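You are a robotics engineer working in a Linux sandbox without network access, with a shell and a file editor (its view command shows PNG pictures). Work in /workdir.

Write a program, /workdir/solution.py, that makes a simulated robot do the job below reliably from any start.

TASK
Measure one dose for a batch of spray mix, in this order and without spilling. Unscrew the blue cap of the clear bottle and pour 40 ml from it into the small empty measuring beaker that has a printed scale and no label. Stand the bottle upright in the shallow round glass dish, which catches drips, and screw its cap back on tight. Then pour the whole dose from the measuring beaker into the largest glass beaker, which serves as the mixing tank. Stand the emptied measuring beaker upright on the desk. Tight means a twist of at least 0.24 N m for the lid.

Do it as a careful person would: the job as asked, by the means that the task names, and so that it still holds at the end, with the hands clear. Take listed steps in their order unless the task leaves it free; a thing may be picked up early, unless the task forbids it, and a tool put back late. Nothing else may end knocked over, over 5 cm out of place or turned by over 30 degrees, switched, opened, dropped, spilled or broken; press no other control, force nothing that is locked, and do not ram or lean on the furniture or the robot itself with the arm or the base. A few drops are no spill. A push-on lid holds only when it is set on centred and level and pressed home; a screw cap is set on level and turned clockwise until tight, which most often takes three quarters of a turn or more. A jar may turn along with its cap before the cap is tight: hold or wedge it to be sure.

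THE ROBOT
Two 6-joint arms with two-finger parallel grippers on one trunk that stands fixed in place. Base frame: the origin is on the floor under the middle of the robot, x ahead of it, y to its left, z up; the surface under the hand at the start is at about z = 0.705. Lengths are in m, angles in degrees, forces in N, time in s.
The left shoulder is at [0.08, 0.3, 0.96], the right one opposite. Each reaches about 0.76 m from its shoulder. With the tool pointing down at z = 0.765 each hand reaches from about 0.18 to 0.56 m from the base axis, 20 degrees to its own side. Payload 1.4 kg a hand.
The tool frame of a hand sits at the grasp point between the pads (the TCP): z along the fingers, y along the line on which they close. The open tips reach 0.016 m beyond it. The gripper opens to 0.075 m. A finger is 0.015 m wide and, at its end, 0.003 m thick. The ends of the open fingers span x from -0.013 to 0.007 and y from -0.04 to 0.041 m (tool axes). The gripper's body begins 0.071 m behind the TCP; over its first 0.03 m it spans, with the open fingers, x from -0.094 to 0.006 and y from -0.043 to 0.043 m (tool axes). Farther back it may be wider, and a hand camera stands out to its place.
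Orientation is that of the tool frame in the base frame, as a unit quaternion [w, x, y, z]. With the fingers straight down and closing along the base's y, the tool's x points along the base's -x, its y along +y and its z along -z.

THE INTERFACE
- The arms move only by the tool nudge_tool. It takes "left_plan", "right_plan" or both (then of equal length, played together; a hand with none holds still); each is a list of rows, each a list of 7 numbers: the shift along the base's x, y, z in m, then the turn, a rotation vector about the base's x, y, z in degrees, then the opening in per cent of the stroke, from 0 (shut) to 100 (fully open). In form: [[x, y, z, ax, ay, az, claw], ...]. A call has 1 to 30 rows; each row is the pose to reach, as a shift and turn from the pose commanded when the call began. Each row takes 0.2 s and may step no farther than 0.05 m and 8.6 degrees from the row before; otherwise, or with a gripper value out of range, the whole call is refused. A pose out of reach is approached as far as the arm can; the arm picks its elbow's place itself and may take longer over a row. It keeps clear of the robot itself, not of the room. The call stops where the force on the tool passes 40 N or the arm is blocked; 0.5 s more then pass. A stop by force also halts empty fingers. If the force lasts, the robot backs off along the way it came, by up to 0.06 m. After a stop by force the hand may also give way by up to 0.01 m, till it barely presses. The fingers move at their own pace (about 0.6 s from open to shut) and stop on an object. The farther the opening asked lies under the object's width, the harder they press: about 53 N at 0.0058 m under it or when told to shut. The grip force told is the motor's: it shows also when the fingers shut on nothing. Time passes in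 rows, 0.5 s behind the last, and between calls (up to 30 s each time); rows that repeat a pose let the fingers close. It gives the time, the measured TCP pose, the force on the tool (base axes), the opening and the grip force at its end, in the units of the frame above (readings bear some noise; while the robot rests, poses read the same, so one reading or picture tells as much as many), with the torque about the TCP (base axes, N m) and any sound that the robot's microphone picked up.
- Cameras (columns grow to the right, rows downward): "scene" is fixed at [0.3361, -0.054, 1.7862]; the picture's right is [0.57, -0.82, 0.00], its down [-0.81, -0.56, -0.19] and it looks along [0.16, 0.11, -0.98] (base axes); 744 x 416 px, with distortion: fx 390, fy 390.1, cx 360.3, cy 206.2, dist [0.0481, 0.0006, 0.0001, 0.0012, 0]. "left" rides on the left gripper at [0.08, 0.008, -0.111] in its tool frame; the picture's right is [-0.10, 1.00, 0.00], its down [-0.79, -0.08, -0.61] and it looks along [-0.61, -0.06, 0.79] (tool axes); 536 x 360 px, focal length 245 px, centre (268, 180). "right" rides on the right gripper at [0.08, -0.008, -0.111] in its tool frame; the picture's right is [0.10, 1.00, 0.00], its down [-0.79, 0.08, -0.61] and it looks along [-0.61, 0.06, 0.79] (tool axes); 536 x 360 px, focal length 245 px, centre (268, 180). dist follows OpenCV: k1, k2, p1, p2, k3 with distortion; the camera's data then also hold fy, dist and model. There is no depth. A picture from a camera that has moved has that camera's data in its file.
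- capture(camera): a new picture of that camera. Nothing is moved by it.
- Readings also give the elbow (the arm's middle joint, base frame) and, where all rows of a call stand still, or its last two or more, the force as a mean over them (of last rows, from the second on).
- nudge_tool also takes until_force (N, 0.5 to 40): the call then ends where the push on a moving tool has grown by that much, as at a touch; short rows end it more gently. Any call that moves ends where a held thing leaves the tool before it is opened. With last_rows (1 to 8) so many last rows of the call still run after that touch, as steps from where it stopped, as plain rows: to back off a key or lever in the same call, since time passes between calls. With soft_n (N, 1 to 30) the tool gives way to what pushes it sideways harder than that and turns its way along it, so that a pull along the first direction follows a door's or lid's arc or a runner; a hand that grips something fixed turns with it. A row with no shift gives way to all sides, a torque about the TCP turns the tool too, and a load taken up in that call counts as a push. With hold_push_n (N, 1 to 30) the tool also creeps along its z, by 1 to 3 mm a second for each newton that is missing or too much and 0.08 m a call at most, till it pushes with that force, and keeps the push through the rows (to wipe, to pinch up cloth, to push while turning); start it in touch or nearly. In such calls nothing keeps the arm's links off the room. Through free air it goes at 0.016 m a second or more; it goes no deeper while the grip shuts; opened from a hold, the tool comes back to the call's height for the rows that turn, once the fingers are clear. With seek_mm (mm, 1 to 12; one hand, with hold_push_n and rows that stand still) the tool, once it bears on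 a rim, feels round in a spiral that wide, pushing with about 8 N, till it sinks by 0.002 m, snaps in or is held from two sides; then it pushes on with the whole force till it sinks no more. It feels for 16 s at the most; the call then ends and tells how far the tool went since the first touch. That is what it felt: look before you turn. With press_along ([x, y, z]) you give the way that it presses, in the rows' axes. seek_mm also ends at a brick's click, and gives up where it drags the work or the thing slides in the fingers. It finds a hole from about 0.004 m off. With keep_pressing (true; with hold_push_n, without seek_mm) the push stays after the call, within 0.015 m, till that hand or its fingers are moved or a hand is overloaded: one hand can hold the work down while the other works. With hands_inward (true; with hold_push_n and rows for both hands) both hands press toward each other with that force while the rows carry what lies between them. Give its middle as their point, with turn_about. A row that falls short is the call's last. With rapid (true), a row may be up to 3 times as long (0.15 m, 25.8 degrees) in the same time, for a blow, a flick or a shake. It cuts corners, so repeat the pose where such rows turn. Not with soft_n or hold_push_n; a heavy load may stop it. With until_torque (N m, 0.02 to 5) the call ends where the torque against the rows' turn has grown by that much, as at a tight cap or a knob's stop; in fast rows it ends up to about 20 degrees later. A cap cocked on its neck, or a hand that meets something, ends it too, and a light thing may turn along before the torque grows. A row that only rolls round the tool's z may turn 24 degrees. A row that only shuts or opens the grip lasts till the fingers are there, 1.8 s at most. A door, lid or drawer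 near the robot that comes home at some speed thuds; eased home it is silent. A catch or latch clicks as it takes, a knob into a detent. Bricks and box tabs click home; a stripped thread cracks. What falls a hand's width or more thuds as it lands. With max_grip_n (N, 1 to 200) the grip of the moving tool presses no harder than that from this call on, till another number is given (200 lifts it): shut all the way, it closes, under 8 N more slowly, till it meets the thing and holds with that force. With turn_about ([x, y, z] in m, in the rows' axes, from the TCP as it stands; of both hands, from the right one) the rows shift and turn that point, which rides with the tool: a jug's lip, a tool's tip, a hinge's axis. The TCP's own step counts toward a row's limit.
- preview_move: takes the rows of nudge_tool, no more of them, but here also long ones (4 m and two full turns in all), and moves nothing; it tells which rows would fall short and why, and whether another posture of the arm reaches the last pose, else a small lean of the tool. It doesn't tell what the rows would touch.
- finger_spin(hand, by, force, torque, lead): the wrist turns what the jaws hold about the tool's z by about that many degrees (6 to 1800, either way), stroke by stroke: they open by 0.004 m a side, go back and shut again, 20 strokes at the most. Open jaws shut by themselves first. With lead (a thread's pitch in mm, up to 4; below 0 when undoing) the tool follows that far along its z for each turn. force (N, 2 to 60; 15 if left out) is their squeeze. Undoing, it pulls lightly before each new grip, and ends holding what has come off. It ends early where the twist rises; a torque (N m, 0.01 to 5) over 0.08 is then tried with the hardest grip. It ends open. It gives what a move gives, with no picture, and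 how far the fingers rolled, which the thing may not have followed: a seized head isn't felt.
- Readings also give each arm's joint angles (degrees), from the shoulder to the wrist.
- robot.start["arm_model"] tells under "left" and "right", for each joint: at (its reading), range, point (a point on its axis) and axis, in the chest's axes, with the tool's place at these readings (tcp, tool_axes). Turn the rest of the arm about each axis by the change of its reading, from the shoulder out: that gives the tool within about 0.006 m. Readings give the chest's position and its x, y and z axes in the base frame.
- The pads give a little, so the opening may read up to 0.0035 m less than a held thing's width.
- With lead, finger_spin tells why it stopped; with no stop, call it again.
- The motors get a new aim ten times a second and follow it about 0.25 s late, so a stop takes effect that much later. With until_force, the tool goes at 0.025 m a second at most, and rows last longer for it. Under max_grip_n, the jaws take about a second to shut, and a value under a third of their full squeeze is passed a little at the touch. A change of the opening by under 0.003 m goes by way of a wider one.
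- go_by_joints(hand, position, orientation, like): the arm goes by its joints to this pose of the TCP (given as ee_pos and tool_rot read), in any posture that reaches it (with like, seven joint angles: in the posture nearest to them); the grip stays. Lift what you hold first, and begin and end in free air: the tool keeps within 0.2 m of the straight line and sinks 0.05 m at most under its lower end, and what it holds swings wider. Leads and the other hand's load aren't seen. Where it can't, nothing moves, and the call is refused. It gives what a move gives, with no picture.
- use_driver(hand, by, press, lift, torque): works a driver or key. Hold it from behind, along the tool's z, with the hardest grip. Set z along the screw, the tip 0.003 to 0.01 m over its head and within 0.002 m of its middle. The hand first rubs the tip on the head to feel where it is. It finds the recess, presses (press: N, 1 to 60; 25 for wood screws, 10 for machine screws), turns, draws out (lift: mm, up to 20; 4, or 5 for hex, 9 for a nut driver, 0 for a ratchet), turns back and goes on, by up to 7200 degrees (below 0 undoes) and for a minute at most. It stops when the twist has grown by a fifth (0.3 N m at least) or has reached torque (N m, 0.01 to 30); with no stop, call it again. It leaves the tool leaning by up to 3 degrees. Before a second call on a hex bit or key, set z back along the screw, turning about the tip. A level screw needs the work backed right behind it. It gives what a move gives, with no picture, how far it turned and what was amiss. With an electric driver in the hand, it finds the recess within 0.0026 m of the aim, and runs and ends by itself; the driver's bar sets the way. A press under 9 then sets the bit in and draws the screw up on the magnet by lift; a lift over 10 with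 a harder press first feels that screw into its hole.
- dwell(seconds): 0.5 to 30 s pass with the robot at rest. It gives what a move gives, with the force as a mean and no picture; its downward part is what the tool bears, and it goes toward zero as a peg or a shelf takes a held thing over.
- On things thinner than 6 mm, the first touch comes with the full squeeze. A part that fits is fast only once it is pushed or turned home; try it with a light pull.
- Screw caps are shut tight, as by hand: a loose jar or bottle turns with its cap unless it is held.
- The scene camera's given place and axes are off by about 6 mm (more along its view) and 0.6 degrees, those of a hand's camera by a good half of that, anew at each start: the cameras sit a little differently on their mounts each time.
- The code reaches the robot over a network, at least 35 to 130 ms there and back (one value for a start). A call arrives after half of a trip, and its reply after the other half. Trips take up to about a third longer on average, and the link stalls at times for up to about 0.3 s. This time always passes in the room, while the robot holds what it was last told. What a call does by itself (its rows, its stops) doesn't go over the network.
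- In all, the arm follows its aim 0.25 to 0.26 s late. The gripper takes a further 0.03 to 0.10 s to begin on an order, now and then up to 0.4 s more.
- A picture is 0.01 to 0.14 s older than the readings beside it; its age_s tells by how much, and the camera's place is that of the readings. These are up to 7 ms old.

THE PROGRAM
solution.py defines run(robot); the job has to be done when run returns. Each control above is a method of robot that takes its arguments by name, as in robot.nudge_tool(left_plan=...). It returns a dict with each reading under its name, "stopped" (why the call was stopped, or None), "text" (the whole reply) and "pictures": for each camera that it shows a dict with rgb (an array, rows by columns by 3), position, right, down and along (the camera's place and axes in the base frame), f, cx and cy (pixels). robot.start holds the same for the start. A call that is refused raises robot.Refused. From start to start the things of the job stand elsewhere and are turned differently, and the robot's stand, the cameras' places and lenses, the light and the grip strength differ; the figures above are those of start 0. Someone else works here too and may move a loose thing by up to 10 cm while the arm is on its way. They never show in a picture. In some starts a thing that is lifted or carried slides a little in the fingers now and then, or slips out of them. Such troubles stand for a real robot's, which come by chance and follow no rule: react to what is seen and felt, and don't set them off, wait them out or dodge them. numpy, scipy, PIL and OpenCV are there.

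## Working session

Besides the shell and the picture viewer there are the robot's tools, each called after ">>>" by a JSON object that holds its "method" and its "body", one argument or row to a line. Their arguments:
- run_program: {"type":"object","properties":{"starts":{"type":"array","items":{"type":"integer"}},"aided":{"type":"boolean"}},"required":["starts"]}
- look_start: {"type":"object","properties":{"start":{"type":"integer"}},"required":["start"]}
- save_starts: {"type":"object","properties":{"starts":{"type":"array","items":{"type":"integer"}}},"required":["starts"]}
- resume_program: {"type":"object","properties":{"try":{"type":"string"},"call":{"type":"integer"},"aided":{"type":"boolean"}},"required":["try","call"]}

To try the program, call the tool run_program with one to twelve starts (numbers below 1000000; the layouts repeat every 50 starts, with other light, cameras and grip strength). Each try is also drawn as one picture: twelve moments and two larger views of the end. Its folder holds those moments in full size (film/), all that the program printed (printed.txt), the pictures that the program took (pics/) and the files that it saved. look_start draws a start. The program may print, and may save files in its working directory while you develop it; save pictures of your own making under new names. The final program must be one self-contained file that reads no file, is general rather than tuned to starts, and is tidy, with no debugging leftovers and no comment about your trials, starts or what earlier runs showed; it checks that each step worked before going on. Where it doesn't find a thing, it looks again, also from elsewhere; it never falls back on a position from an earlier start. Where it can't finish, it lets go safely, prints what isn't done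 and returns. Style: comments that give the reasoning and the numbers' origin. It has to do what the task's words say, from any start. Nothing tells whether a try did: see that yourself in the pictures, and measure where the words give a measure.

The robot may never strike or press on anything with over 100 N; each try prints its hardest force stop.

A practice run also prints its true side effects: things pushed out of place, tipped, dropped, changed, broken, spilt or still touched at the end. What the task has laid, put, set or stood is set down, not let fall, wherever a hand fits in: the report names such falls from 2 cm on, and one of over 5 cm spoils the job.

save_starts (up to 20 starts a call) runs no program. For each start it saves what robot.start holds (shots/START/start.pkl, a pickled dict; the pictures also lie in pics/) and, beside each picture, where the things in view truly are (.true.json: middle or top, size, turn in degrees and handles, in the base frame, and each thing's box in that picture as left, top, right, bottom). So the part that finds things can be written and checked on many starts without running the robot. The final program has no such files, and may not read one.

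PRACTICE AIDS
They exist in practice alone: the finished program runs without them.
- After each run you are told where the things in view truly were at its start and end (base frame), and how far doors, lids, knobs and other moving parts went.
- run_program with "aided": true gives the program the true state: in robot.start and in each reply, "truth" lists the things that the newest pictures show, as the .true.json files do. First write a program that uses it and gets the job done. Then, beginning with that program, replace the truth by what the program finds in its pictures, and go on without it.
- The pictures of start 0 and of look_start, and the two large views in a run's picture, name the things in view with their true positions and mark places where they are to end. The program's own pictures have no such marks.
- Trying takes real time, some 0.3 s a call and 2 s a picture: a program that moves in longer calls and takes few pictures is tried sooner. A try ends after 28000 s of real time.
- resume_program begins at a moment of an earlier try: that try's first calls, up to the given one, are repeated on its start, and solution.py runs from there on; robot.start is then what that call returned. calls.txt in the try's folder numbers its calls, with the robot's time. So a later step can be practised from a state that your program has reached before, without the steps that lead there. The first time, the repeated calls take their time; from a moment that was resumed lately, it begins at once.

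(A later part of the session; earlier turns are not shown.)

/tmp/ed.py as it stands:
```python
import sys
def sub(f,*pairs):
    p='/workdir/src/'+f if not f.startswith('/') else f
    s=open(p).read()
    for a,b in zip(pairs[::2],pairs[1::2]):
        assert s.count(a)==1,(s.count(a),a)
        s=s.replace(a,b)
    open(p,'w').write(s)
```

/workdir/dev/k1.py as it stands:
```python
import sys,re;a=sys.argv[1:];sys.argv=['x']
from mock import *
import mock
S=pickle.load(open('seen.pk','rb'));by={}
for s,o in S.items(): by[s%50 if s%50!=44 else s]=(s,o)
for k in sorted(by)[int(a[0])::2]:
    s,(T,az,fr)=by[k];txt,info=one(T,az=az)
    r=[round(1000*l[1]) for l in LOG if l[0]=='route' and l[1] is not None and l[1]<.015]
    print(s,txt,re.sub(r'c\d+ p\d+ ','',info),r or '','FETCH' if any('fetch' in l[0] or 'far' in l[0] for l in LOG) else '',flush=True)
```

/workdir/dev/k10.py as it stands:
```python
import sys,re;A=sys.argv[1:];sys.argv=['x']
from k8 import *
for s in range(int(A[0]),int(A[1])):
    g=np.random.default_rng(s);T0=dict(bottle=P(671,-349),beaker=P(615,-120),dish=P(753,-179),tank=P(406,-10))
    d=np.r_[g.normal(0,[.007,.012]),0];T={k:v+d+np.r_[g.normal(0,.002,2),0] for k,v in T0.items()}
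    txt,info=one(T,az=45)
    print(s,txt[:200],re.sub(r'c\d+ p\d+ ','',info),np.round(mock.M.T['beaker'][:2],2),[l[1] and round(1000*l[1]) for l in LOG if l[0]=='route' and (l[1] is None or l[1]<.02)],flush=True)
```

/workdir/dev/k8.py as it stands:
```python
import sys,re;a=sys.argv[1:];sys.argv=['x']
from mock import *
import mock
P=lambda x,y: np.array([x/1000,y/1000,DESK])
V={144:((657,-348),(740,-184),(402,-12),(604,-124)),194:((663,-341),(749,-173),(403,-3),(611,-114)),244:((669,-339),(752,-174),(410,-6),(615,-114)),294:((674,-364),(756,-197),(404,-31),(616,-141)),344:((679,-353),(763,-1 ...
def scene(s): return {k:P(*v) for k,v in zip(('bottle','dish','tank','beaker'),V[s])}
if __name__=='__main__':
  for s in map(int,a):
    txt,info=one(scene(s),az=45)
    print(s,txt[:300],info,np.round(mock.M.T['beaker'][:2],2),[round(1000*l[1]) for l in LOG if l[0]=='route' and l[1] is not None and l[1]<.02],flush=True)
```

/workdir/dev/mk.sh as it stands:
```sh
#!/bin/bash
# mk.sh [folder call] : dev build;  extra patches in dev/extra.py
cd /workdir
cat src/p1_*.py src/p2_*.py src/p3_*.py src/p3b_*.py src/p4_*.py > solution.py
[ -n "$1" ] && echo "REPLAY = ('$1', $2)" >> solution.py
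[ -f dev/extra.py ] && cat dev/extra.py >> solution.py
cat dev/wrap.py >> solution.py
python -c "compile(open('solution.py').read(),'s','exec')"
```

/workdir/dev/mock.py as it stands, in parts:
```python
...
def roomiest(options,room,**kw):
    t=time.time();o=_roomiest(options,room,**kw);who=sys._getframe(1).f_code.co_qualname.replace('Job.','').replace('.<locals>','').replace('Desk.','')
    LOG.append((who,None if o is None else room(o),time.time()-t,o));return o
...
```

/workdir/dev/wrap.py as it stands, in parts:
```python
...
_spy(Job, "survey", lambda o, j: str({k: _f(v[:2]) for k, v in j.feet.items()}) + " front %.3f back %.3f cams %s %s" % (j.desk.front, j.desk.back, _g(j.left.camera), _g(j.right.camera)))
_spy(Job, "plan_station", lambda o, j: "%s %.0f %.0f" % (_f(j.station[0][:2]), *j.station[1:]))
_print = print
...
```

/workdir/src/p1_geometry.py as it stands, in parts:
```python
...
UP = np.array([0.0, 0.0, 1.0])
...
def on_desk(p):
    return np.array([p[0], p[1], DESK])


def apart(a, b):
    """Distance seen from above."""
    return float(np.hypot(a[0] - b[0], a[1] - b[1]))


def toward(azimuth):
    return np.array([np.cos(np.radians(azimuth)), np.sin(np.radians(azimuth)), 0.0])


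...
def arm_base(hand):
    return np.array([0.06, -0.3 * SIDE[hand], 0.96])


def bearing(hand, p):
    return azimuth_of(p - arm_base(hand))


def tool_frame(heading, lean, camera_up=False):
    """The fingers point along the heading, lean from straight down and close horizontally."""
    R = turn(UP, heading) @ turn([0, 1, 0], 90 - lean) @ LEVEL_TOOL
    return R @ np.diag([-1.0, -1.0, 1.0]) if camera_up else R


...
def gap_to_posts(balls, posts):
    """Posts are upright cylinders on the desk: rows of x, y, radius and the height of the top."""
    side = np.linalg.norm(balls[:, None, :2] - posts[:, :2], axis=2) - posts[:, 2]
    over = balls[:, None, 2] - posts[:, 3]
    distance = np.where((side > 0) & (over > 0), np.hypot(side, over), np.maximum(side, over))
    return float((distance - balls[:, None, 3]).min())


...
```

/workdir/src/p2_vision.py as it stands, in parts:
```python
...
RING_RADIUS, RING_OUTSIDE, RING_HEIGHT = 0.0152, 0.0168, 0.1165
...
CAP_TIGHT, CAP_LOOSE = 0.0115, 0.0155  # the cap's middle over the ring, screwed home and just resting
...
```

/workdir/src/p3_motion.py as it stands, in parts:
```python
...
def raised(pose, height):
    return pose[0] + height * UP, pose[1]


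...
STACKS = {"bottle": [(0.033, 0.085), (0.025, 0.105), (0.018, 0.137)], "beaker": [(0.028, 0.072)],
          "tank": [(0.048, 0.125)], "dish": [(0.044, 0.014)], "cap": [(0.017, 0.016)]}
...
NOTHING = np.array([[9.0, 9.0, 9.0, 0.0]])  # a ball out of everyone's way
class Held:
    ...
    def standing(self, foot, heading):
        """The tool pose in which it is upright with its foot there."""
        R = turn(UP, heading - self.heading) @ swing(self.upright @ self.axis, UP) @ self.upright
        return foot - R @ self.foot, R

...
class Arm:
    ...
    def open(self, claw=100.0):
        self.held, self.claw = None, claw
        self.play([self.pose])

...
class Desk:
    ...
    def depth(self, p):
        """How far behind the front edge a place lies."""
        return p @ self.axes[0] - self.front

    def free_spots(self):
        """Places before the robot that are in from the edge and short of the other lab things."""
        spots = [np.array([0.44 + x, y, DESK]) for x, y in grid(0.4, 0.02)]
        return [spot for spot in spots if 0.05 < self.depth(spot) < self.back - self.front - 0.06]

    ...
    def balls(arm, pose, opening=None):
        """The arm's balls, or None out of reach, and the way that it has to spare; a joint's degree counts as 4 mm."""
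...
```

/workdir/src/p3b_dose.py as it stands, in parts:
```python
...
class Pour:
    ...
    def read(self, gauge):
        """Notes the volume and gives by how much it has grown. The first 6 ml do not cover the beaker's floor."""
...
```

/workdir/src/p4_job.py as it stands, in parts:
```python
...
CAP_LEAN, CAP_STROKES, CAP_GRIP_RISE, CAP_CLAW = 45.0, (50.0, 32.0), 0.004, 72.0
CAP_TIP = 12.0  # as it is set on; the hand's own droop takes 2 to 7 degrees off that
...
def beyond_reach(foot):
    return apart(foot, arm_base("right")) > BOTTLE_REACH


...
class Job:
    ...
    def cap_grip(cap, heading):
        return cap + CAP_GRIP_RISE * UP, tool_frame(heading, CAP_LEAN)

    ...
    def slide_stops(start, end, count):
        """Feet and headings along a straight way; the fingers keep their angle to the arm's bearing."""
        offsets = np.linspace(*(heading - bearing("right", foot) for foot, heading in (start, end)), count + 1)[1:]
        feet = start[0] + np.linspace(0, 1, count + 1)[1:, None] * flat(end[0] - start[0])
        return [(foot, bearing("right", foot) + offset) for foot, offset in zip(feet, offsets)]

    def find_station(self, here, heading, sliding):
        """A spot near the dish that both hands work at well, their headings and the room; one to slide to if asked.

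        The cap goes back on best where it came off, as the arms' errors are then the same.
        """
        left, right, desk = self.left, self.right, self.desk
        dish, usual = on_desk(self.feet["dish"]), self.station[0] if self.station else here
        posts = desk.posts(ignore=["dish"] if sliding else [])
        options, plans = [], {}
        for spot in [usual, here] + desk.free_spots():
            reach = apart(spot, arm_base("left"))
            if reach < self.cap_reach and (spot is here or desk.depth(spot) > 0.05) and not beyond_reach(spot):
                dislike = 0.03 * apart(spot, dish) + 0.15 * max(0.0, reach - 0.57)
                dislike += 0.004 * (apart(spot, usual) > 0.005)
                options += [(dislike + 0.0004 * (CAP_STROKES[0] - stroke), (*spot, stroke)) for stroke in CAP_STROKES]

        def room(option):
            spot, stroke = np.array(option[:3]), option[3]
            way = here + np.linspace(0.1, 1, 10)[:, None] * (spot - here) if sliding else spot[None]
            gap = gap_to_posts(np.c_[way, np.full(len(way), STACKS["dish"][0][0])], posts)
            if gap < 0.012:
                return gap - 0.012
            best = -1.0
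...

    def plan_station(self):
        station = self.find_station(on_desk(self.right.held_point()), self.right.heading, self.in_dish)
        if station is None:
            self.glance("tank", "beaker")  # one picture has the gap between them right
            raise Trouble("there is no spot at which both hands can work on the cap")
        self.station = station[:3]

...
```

```bash
cd /workdir; cat > /tmp/e3.py <<'EOF'
from ed import sub
sub('p4_job.py','dislike + 0.0004 * (CAP_STROKES[0] - stroke)','dislike + 0.0002 * (CAP_STROKES[0] - stroke)')
EOF
PYTHONPATH=/tmp python3 /tmp/e3.py; sed -i 's/"%s %.0f %.0f" % (_f(j.station\[0\]\[:2\]), \*j.station\[1:\])/"%s %.0f %.0f %.0f" % (_f(j.station[0][:2]), j.station[1], *j.station[2])/' dev/wrap.py; cd dev; (timeout 500 python k1.py 0 > /tmp/k1a.txt 2>&1 &  timeout 500 python k1.py 1 > /tmp/k1b.txt 2>&1 & wait); cat /tmp/k1a.txt /tmp/k1b.txt | cut -c1-170
```

```text
151 39.9 ml.   dv0.17 t318 cpu6 spare10 S50 W(0.38,-0.16) drag0.21 find_station:19 plan_emptying:18  
153 39.9 ml.   dv0.17 t320 cpu6 spare8 S50 W(0.36,-0.14) drag0.27 find_station:19 plan_emptying:18  
105 39.9 ml.   dv0.17 t295 cpu5 spare4 S50 W(0.42,-0.12) drag0.22 plan_pour:17 find_station:18 plan_emptying:18 take_bottle.plan:19  
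157 39.9 ml.   dv0.14 t295 cpu6 spare7 S50 W(0.38,-0.15) drag0.17 plan_emptying:18  
159 39.9 ml.   dv0.17 t295 cpu5 spare5 S50 W(0.40,-0.16) drag0.20 plan_pour:16 find_station:18 plan_beaker_grip:17 plan_emptying:16 withdraw:17 choose_beaker_arm:17  
111 39.9 ml.   dv0.17 t316 cpu4 spare9 S50 W(0.38,-0.16) drag0.19 find_station:19 plan_emptying:18  
163 39.9 ml.   dv0.17 t312 cpu6 spare8 S50 W(0.38,-0.16) drag0.14 find_station:19 plan_emptying:18  
166 39.9 ml.   dv0.17 t314 cpu7 spare3 S50 W(0.40,-0.05) drag0.21 plan_pour:11 find_station:18 plan_emptying:11 choose_beaker_arm:16  
118 39.9 ml.   dv0.17 t322 cpu4 spare8 S50 W(0.38,-0.16) drag0.29 find_station:19 plan_emptying:7  
20 39.9 ml.   dv0.17 t289 cpu6 spare2 S50 W(0.44,-0.10) drag0.08 plan_pour:9 plan_emptying:18  
22 39.9 ml.   dv0.17 t288 cpu4 spare14 S50 W(0.36,-0.14) drag0.11 plan_pour:19 find_station:17 plan_emptying:10  
24 39.9 ml.   dv0.14 t313 cpu10 spare7 S50 W(0.34,-0.10) drag0.20 find_station:19 plan_emptying:18  
26 39.9 ml.   dv0.17 t314 cpu6 spare5 S50 W(0.40,-0.14) drag0.18 find_station:19 plan_emptying:18  
28 39.9 ml.   dv0.11 t314 cpu9 spare14 S50 W(0.30,-0.19) drag0.19 find_station:18 plan_emptying:18  
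30 39.9 ml.   dv0.17 t313 cpu5 spare15 S50 W(0.38,-0.16) drag0.18 find_station:19 plan_emptying:18  
32 39.9 ml.   dv0.17 t308 cpu10 spare5 S50 W(0.38,-0.16) drag0.14 plan_pour:16 find_station:19 plan_emptying:7  
34 39.9 ml.   dv0.17 t285 cpu11 spare7 S50 W(0.36,-0.19) drag0.12 plan_pour:13 find_station:19 plan_emptying:5  
36 39.9 ml.   dv0.17 t316 cpu5 spare6 S50 W(0.38,-0.16) drag0.24 find_station:19 plan_emptying:7  
38 39.9 ml.   dv0.17 t308 cpu5 spare8 S50 W(0.40,-0.14) drag0.12 find_station:19 plan_emptying:18  
40 39.9 ml.   dv0.17 t314 cpu6 spare10 S50 W(0.38,-0.16) drag0.19 find_station:19 plan_emptying:7 take_bottle.plan:18  
42 39.9 ml.   dv0.17 t316 cpu6 spare17 S50 W(0.35,-0.13) drag0.23 plan_emptying:18  
44 39.9 ml.   dv0.33 t420 cpu44 spare11 S50 W(0.52,-0.04) drag0.28 plan_pour:4 find_station:8 plan_beaker_grip:6 plan_emptying:18 fetch_beaker:12 route:9 fetch_dish:11 [9
46 39.9 ml.   dv0.17 t313 cpu5 spare4 S50 W(0.42,-0.10) drag0.19 plan_pour:17 find_station:20 plan_emptying:18 take_bottle.plan:18  
48 39.9 ml.   dv0.17 t292 cpu5 spare4 S50 W(0.42,-0.12) drag0.23 plan_pour:17 find_station:18 plan_emptying:18  
94 39.9 ml.   dv0.34 t443 cpu31 spare5 S32 W(0.52,-0.04) drag0.27 plan_pour:4 find_station:9 plan_beaker_grip:6 plan_emptying:18 fetch_beaker:11 route:13 fetch_dish:7 [13
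52 39.9 ml.   dv0.17 t312 cpu6 spare10 S50 W(0.38,-0.16) drag0.16 find_station:19 plan_beaker_grip:13 plan_emptying:14 choose_beaker_arm:13  
104 39.9 ml.   dv0.17 t312 cpu6 spare13 S50 W(0.40,-0.14) drag0.19 find_station:19 plan_emptying:18 take_bottle.plan:18  
106 39.9 ml.   dv0.17 t317 cpu7 spare18 S50 W(0.40,-0.12) drag0.24 plan_emptying:18  
158 39.9 ml.   dv0.14 t314 cpu14 spare7 S50 W(0.30,-0.20) drag0.19 plan_emptying:18  
110 39.9 ml.   dv0.17 t312 cpu6 spare11 S50 W(0.40,-0.14) drag0.17 find_station:19 plan_emptying:18  
162 39.9 ml.   dv0.17 t313 cpu5 spare5 S50 W(0.40,-0.14) drag0.15 plan_pour:18 find_station:19 plan_emptying:18  
14 39.9 ml.   dv0.17 t286 cpu5 spare19 S50 W(0.32,-0.10) drag0.10 find_station:14 plan_emptying:7  
167 39.9 ml.   dv0.17 t304 cpu7 spare7 S50 W(0.44,-0.10) drag0.06 plan_emptying:18  
119 39.9 ml.   dv0.17 t317 cpu8 spare14 S50 W(0.40,-0.14) drag0.25 find_station:19 plan_emptying:18  
271 39.9 ml.   dv0.17 t307 cpu6 spare9 S50 W(0.38,-0.16) drag0.13 find_station:19 plan_emptying:7  
73 39.9 ml.   dv0.17 t314 cpu8 spare3 S50 W(0.40,-0.14) drag0.19 plan_pour:10 find_station:19 plan_emptying:18  
25 39.9 ml.   dv0.17 t315 cpu7 spare18 S50 W(0.36,-0.16) drag0.20 find_station:18 plan_emptying:18  
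77 39.9 ml.   dv0.17 t311 cpu9 spare7 S50 W(0.40,-0.14) drag0.13 find_station:19 plan_beaker_grip:17 plan_emptying:14 choose_beaker_arm:17  
79 39.9 ml.   dv0.17 t287 cpu5 spare9 S50 W(0.40,-0.12) drag0.10 plan_emptying:18 route:20  
131 39.9 ml.   dv0.17 RIGHT t317 cpu8 spare7 S50 W(0.38,-0.16) drag0.17 plan_pour:12 find_station:19 plan_emptying:7 route:19 choose_beaker_arm:12  
33 39.9 ml.   dv0.17 t316 cpu6 spare6 S50 W(0.38,-0.16) drag0.18 find_station:19 plan_emptying:18  
35 39.9 ml.   dv0.17 t317 cpu6 spare6 S50 W(0.40,-0.14) drag0.20 plan_pour:17 find_station:19 plan_emptying:7  
37 39.9 ml.   dv0.17 t312 cpu5 spare6 S50 W(0.41,-0.10) drag0.15 find_station:17 plan_emptying:18  
39 39.9 ml.   dv0.17 t310 cpu8 spare7 S50 W(0.37,-0.07) drag0.19 plan_emptying:18  
41 39.9 ml.   dv0.17 t309 cpu4 spare17 S50 W(0.40,-0.14) drag0.14 find_station:19 plan_emptying:7 route:20  
43 39.9 ml.   dv0.17 t313 cpu5 spare5 S50 W(0.41,-0.16) drag0.18 plan_pour:20 find_station:17 plan_emptying:18  
45 39.9 ml.   dv0.17 t305 cpu9 spare7 S50 W(0.40,-0.10) drag0.03 plan_emptying:5  
47 39.9 ml.   dv0.17 t315 cpu7 spare16 S50 W(0.38,-0.14) drag0.15 plan_pour:19 find_station:18 plan_emptying:15  
49 39.9 ml.   dv0.17 t316 cpu9 spare5 S50 W(0.39,-0.08) drag0.22 find_station:19 plan_emptying:18  
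```

```bash
cd /workdir; python3 - <<'EOF'
s=open('src/p4_job.py').read()
a=s.index('    def find_station(self'); b=s.index('    def plan_station(self')
new='''    def plan_stroke(self, spot, sweep, posts, other):
        """The left hand's room at a bottle on this spot, and its headings at a stroke's ends, from its bearing on."""
        left, first, cap = self.left, bearing("left", spot) + sweep, spot + (RING_HEIGHT + CAP_TIGHT) * UP
        # At long reach the left hand is read up to 25 mm farther out than it is.
        spare = self.desk.balls(left, self.cap_grip(cap + 0.025 * toward(first - sweep), first))[1]
        # The hands are always close here, so the long stroke's room is counted generously. Under 9 mm they may meet.
        for stroke, bonus in zip(CAP_STROKES, (0.005, 0.0)):
            grips = [self.cap_grip(cap, first + stroke * k / 2) for k in range(3)]
            setting = grips[2][0], tool_frame(first + stroke, CAP_LEAN + CAP_TIP)
            beside = self.desk.room(left, grips + [setting, raised(setting, 0.05)], posts, other, 0.055)
            if beside > 0.009:
                break
        return min(spare + 0.005, beside + bonus), (first, first + stroke)

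    def find_station(self, here, heading, sliding):
        """A spot near the dish that both hands work at well, their headings and the room; one to slide to if asked.

        The cap goes back on best where it came off, as the arms' errors are then the same.
        """
        right, desk = self.right, self.desk
        dish, usual = on_desk(self.feet["dish"]), self.station[0] if self.station else here
        posts = desk.posts(ignore=["dish"] if sliding else [])
        options, plans = [], {}
        for spot in [usual, here] + desk.free_spots():
            reach = apart(spot, arm_base("left"))
            if reach < self.cap_reach and (spot is here or desk.depth(spot) > 0.05) and not beyond_reach(spot):
                dislike = 0.03 * apart(spot, dish) + 0.15 * max(0.0, reach - 0.57)
                options.append((dislike + 0.004 * (apart(spot, usual) > 0.005), spot))

        def room(spot):
            way = here + np.linspace(0.1, 1, 10)[:, None] * (spot - here) if sliding else spot[None]
            gap = gap_to_posts(np.c_[way, np.full(len(way), STACKS["dish"][0][0])], posts)
            if gap < 0.012:
                return gap - 0.012
            best = -1.0
            for offset in (80, 68, 92, 58):
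                end = spot, bearing("right", spot) + offset
                stops = self.slide_stops((here, heading), end, max(3, int(apart(here, spot) / 0.04)))
                poses = [right.held.standing(*stop) for stop in (stops if sliding else [end])]
                holding = min(gap, desk.room(right, poses, posts, NOTHING))
                for sweep in (-45, -38, -52, -60) if holding > max(0.0, best) + 0.003 else ():
                    turning, stroke = self.plan_stroke(spot, sweep, posts, desk.balls(right, poses[-1])[0])
                    value = min(holding, turning)
                    if value > best + 0.003:
                        best, plans[tuple(spot)] = value, (*end, stroke, value)
                    if best > 0.027:
                        return best
            return best
        spot = roomiest(options, room)
        return None if spot is None else plans[tuple(spot)]

'''
open('src/p4_job.py','w').write(s[:a]+new+s[b:])
EOF
cd dev; (timeout 500 python k1.py 0 > /tmp/k1a.txt 2>&1 &  timeout 500 python k1.py 1 > /tmp/k1b.txt 2>&1 & wait); cat /tmp/k1a.txt /tmp/k1b.txt | cut -c1-170
```

```text
151 39.9 ml.   dv0.17 t295 cpu6 spare15 S50 W(0.32,-0.20) drag0.21 find_station:19 plan_emptying:18  
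153 39.9 ml.   dv0.17 t299 cpu6 spare8 S50 W(0.36,-0.14) drag0.27 find_station:19 plan_emptying:18  
105 39.9 ml.   dv0.17 t295 cpu4 spare4 S50 W(0.42,-0.12) drag0.22 plan_pour:17 plan_emptying:18 take_bottle.plan:19  
157 39.9 ml.   dv0.14 t295 cpu6 spare7 S50 W(0.38,-0.15) drag0.17 plan_emptying:18  
159 39.9 ml.   dv0.17 t308 cpu4 spare5 S32 W(0.40,-0.16) drag0.20 plan_pour:16 find_station:16 plan_beaker_grip:17 plan_emptying:16 withdraw:17 choose_beaker_arm:17  
111 39.9 ml.   dv0.17 t300 cpu4 spare11 S50 W(0.36,-0.16) drag0.20 find_station:18 plan_emptying:18  
163 39.9 ml.   dv0.17 t288 cpu5 spare8 S50 W(0.40,-0.14) drag0.12 plan_emptying:18  
166 39.9 ml.   dv0.17 t289 cpu6 spare3 S50 W(0.40,-0.14) drag0.15 plan_pour:11 plan_emptying:11 choose_beaker_arm:16  
118 39.9 ml.   dv0.17 t303 cpu5 spare10 S50 W(0.36,-0.16) drag0.30 find_station:18 plan_emptying:7  
20 39.9 ml.   dv0.17 t289 cpu6 spare2 S50 W(0.42,-0.12) drag0.08 plan_pour:9 plan_emptying:18  
22 39.9 ml.   dv0.17 t288 cpu5 spare14 S50 W(0.36,-0.14) drag0.11 plan_pour:19 find_station:17 plan_emptying:10  
24 39.9 ml.   dv0.14 t292 cpu8 spare7 S50 W(0.34,-0.10) drag0.20 find_station:19 plan_emptying:18  
26 39.9 ml.   dv0.17 t290 cpu5 spare5 S50 W(0.40,-0.14) drag0.18 plan_emptying:18  
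28 39.9 ml.   dv0.11 t290 cpu8 spare14 S50 W(0.30,-0.19) drag0.19 plan_emptying:18  
30 39.9 ml.   dv0.17 t288 cpu5 spare10 S50 W(0.36,-0.16) drag0.20 find_station:18 plan_emptying:18  
32 39.9 ml.   dv0.17 t290 cpu10 spare5 S50 W(0.38,-0.12) drag0.16 plan_pour:16 find_station:18 plan_emptying:7  
34 39.9 ml.   dv0.17 t285 cpu10 spare7 S50 W(0.36,-0.19) drag0.12 plan_pour:13 find_station:19 plan_emptying:5  
36 39.9 ml.   dv0.17 t296 cpu5 spare13 S50 W(0.40,-0.14) drag0.25 plan_emptying:7  
38 39.9 ml.   dv0.17 t289 cpu5 spare8 S50 W(0.40,-0.14) drag0.12 plan_emptying:18  
40 39.9 ml.   dv0.17 t294 cpu7 spare19 S50 W(0.32,-0.20) drag0.20 find_station:19 plan_emptying:7 take_bottle.plan:18  
42 39.9 ml.   dv0.17 t296 cpu6 spare17 S50 W(0.35,-0.13) drag0.23 plan_emptying:18  
44 39.9 ml.   dv0.33 t443 cpu38 spare11 S32 W(0.52,0.00) drag0.30 plan_pour:4 find_station:8 plan_beaker_grip:6 plan_emptying:18 fetch_beaker:12 route:15 fetch_dish:11 [1
46 39.9 ml.   dv0.17 t288 cpu4 spare4 S50 W(0.44,-0.10) drag0.17 plan_pour:17 plan_emptying:18 take_bottle.plan:18  
48 39.9 ml.   dv0.17 t296 cpu4 spare4 S50 W(0.42,-0.12) drag0.23 plan_pour:17 plan_emptying:18  
94 39.9 ml.   dv0.34 t449 cpu32 spare5 S32 W(0.52,0.00) drag0.29 plan_pour:4 find_station:4 plan_beaker_grip:6 plan_emptying:18 fetch_beaker:11 route:13 fetch_dish:7 [13,
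52 39.9 ml.   dv0.17 t289 cpu5 spare10 S50 W(0.40,-0.14) drag0.14 plan_beaker_grip:13 plan_emptying:14 choose_beaker_arm:13  
104 39.9 ml.   dv0.17 t288 cpu6 spare13 S50 W(0.40,-0.14) drag0.19 plan_emptying:18 take_bottle.plan:18  
106 39.9 ml.   dv0.17 t299 cpu7 spare18 S50 W(0.40,-0.14) drag0.23 plan_emptying:18  
158 39.9 ml.   dv0.14 t289 cpu11 spare7 S50 W(0.40,-0.14) drag0.18 plan_emptying:18  
110 39.9 ml.   dv0.17 t292 cpu5 spare11 S50 W(0.40,-0.14) drag0.17 plan_emptying:18  
162 39.9 ml.   dv0.17 t291 cpu4 spare5 S50 W(0.40,-0.14) drag0.15 plan_pour:18 plan_emptying:18  
14 39.9 ml.   dv0.17 t286 cpu4 spare19 S50 W(0.32,-0.10) drag0.10 find_station:14 plan_emptying:7  
167 39.9 ml.   dv0.17 t285 cpu7 spare7 S50 W(0.44,-0.10) drag0.06 plan_emptying:18  
119 39.9 ml.   dv0.17 t294 cpu8 spare14 S50 W(0.40,-0.14) drag0.25 plan_emptying:18  
271 39.9 ml.   dv0.17 t286 cpu5 spare9 S50 W(0.38,-0.12) drag0.14 find_station:18 plan_emptying:7  
73 39.9 ml.   dv0.17 t293 cpu7 spare3 S50 W(0.40,-0.14) drag0.19 plan_pour:10 plan_emptying:18  
25 39.9 ml.   dv0.17 t294 cpu6 spare18 S50 W(0.40,-0.14) drag0.18 plan_emptying:18  
77 39.9 ml.   dv0.17 t290 cpu9 spare7 S50 W(0.42,-0.12) drag0.11 plan_beaker_grip:17 plan_emptying:14 choose_beaker_arm:17  
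79 39.9 ml.   dv0.17 t283 cpu5 spare9 S50 W(0.42,-0.12) drag0.08 plan_emptying:18 route:20  
131 39.9 ml.   dv0.17 RIGHT t297 cpu8 spare7 S50 W(0.40,-0.14) drag0.17 plan_pour:12 plan_emptying:7 route:19 choose_beaker_arm:12  
33 39.9 ml.   dv0.17 t296 cpu6 spare18 S50 W(0.40,-0.14) drag0.18 plan_emptying:18  
35 39.9 ml.   dv0.17 t288 cpu6 spare6 S50 W(0.40,-0.14) drag0.20 plan_pour:17 plan_emptying:7  
37 39.9 ml.   dv0.17 t287 cpu5 spare6 S50 W(0.42,-0.12) drag0.14 plan_emptying:18  
39 39.9 ml.   dv0.17 t285 cpu8 spare7 S50 W(0.37,-0.07) drag0.19 plan_emptying:18  
41 39.9 ml.   dv0.17 t284 cpu3 spare17 S50 W(0.40,-0.14) drag0.14 plan_emptying:7 route:20  
43 39.9 ml.   dv0.17 t289 cpu4 spare5 S50 W(0.42,-0.12) drag0.20 plan_pour:20 plan_emptying:18  
45 39.9 ml.   dv0.17 t284 cpu7 spare7 S50 W(0.43,-0.11) drag0.00 plan_emptying:5  
47 39.9 ml.   dv0.17 t291 cpu6 spare16 S50 W(0.40,-0.14) drag0.14 plan_pour:19 find_station:18 plan_emptying:15  
49 39.9 ml.   dv0.17 t291 cpu9 spare5 S50 W(0.40,-0.14) drag0.15 plan_emptying:18  
```

```bash
cd /workdir/dev; (timeout 400 python k10.py 0 5 > /tmp/k1a.txt 2>&1 &  timeout 400 python k10.py 5 10 > /tmp/k1b.txt 2>&1 & wait); cat /tmp/k1a.txt /tmp/k1b.txt | cut -c1-330; cat wrap.py | sed -n 60,100p
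```

```text
0 39.9 ml.   dv0.33 t445 cpu43 spare11 S32 W(0.50,-0.06) drag0.28 plan_pour:4 find_station:13 plan_beaker_grip:4 plan_emptying:18 fetch_beaker:12 route:15 fetch_dish:11 [0.3  0.18] [None, 15]
1 39.9 ml.   dv0.33 t442 cpu31 spare5 S32 W(0.52,0.00) drag0.29 plan_pour:4 find_station:9 plan_beaker_grip:6 plan_emptying:18 fetch_beaker:12 route:11 fetch_dish:11 [0.28 0.2 ] [11, 15]
2 39.9 ml.   dv0.33 t444 cpu40 spare11 S32 W(0.52,0.00) drag0.30 plan_pour:4 find_station:6 plan_beaker_grip:6 plan_emptying:18 fetch_beaker:14 route:15 fetch_dish:11 [0.3  0.18] [15]
3 39.9 ml.   dv0.33 t441 cpu34 spare11 S32 W(0.54,0.00) drag0.31 plan_pour:5 find_station:6 plan_beaker_grip:6 plan_emptying:18 fetch_beaker:19 route:15 fetch_dish:11 [0.28 0.18] [19, 15]
4 39.9 ml.   dv0.32 t445 cpu41 spare5 S32 W(0.50,-0.06) drag0.28 plan_pour:4 find_station:5 plan_beaker_grip:6 plan_emptying:18 fetch_beaker:14 route:15 fetch_dish:11 [0.3  0.18] [None, 19, 15]
5 39.9 ml.   dv0.32 t445 cpu45 spare11 S32 W(0.50,-0.06) drag0.28 plan_pour:5 find_station:12 plan_beaker_grip:6 plan_emptying:18 fetch_beaker:18 route:15 fetch_dish:11 [0.28 0.18] [None, 20, 15]
6 39.9 ml.   dv0.34 t453 cpu32 spare5 S32 W(0.52,0.00) drag0.29 plan_pour:4 find_station:6 plan_beaker_grip:6 plan_emptying:18 fetch_beaker:6 route:12 fetch_dish:7 [0.3 0.2] [None, 12, 13]
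7 39.9 ml.   dv0.33 t442 cpu41 spare5 S32 W(0.50,-0.06) drag0.28 plan_pour:4 find_station:13 plan_beaker_grip:4 plan_emptying:18 fetch_beaker:12 route:15 fetch_dish:11 [0.28 0.2 ] [None, 16, 15]
8 39.9 ml.   dv0.31 t442 cpu25 spare11 S32 W(0.50,-0.06) drag0.27 plan_pour:4 find_station:12 plan_beaker_grip:8 plan_emptying:18 route:15 fetch_dish:11 [0.28 0.18] [None, 20, 15]
9 39.9 ml.   dv0.32 t442 cpu42 spare6 S32 W(0.50,-0.06) drag0.27 plan_pour:4 find_station:13 plan_beaker_grip:6 plan_emptying:18 fetch_beaker:12 route:15 fetch_dish:11 [0.32 0.18] [None, 16, 15]
                    if k not in s.last or np.abs(v - s.last[k]).max() > 1.01:
                        s.last[k] = v; line += " |%s%s t%.0f y%.0f" % (k, _f(v[:3], 1), v[3], 3 * v[4])
            s.log(line)
            return r
        return call
def _spy(owner, name, show):
    inner = owner[name] if isinstance(owner, dict) else getattr(owner, name)
    def wrapped(*a, **kw):
        out = inner(*a, **kw)
        try: DEV.log("    %s %s" % (name, show(out, *a, **kw)))
        except Exception as e: DEV.log("    %s ?%r" % (name, e))
        return out
    if isinstance(owner, dict): owner[name] = wrapped
    else: setattr(owner, name, wrapped)
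_spy(globals(), "fit_ring", lambda o, v, near, *a, **k: "near%s -> %s" % (_g(near), _g(o[0])) + ("" if o[0] is None else " ax" + _f(o[1], 57)))
_spy(globals(), "fit_cap", lambda o, v, near, *a, **k: "near%s -> %s" % (_g(near), _g(o)))
_spy(globals(), "cap_from_side", lambda o, v, near, *a, **k: "near%s -> %s" % (_g(near), _g(o)))
_spy(Lines, "find", lambda o, s, name, near, r: "%s near%s r%.2f -> %.2f %s axis%s" % (name, _f(near), r, o[0], _g(o[1]), _f(o[2][:2], 57)))
_spy(Lines, "bottle_axis", lambda o, *a: _f(o[:2], 57))
_spy(Gauge, "volume", lambda o, g: "%s " % (o and round(o, 1)))
_spy(Gauge, "__init__", lambda o, g, *a: "q%.2f" % g.rim_edge[2].mean())
_spy(Pour, "tip_to", lambda o, p, *a: "%.1f read %.2f" % (p.tilt, angle_between(p.right.pose[1] @ p.right.held.axis, UP)))
_spy(Pour, "watch", lambda o, p: "rim%s" % _g(p.rim))
_spy(Job, "survey", lambda o, j: str({k: _f(v[:2]) for k, v in j.feet.items()}) + " front %.3f back %.3f cams %s %s" % (j.desk.front, j.desk.back, _g(j.left.camera), _g(j.right.camera)))
_spy(Job, "plan_station", lambda o, j: "%s %.0f %.0f %.0f" % (_f(j.station[0][:2]), j.station[1], *j.station[2]))
_print = print
def print(*a, **k):
    _print(*a, **k)
    if "file" not in k: DEV.log("    TROUBLE" if "While" in a[0] else "    SAID", *a)
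def _keep(o, arm):
    _pickle.dump((DEV.k, o.position, o.axes, arm.pose, arm.held and (arm.held.name, arm.held.foot, arm.held.axis)), DEV.views); DEV.views.flush()
_look = Arm.look
def look(self):
    o = _look(self); _keep(o, self); return o
Arm.look = look
_job_run = run
def run(robot):
    global DEV
    DEV = Dev(robot, REPLAY)
    _job_run(DEV)
```

```bash
cd /workdir; sed -i 's|^_print = print|_spy(Job, "learn_scene_error", lambda o, j, e: "%s -> %s" % (_f(e), _f(j.scene_error)))\n_print = print|' dev/wrap.py; rm -rf src_bak14; cp -r src src_bak14; dev/mk.sh
```

```text
(no output)
```

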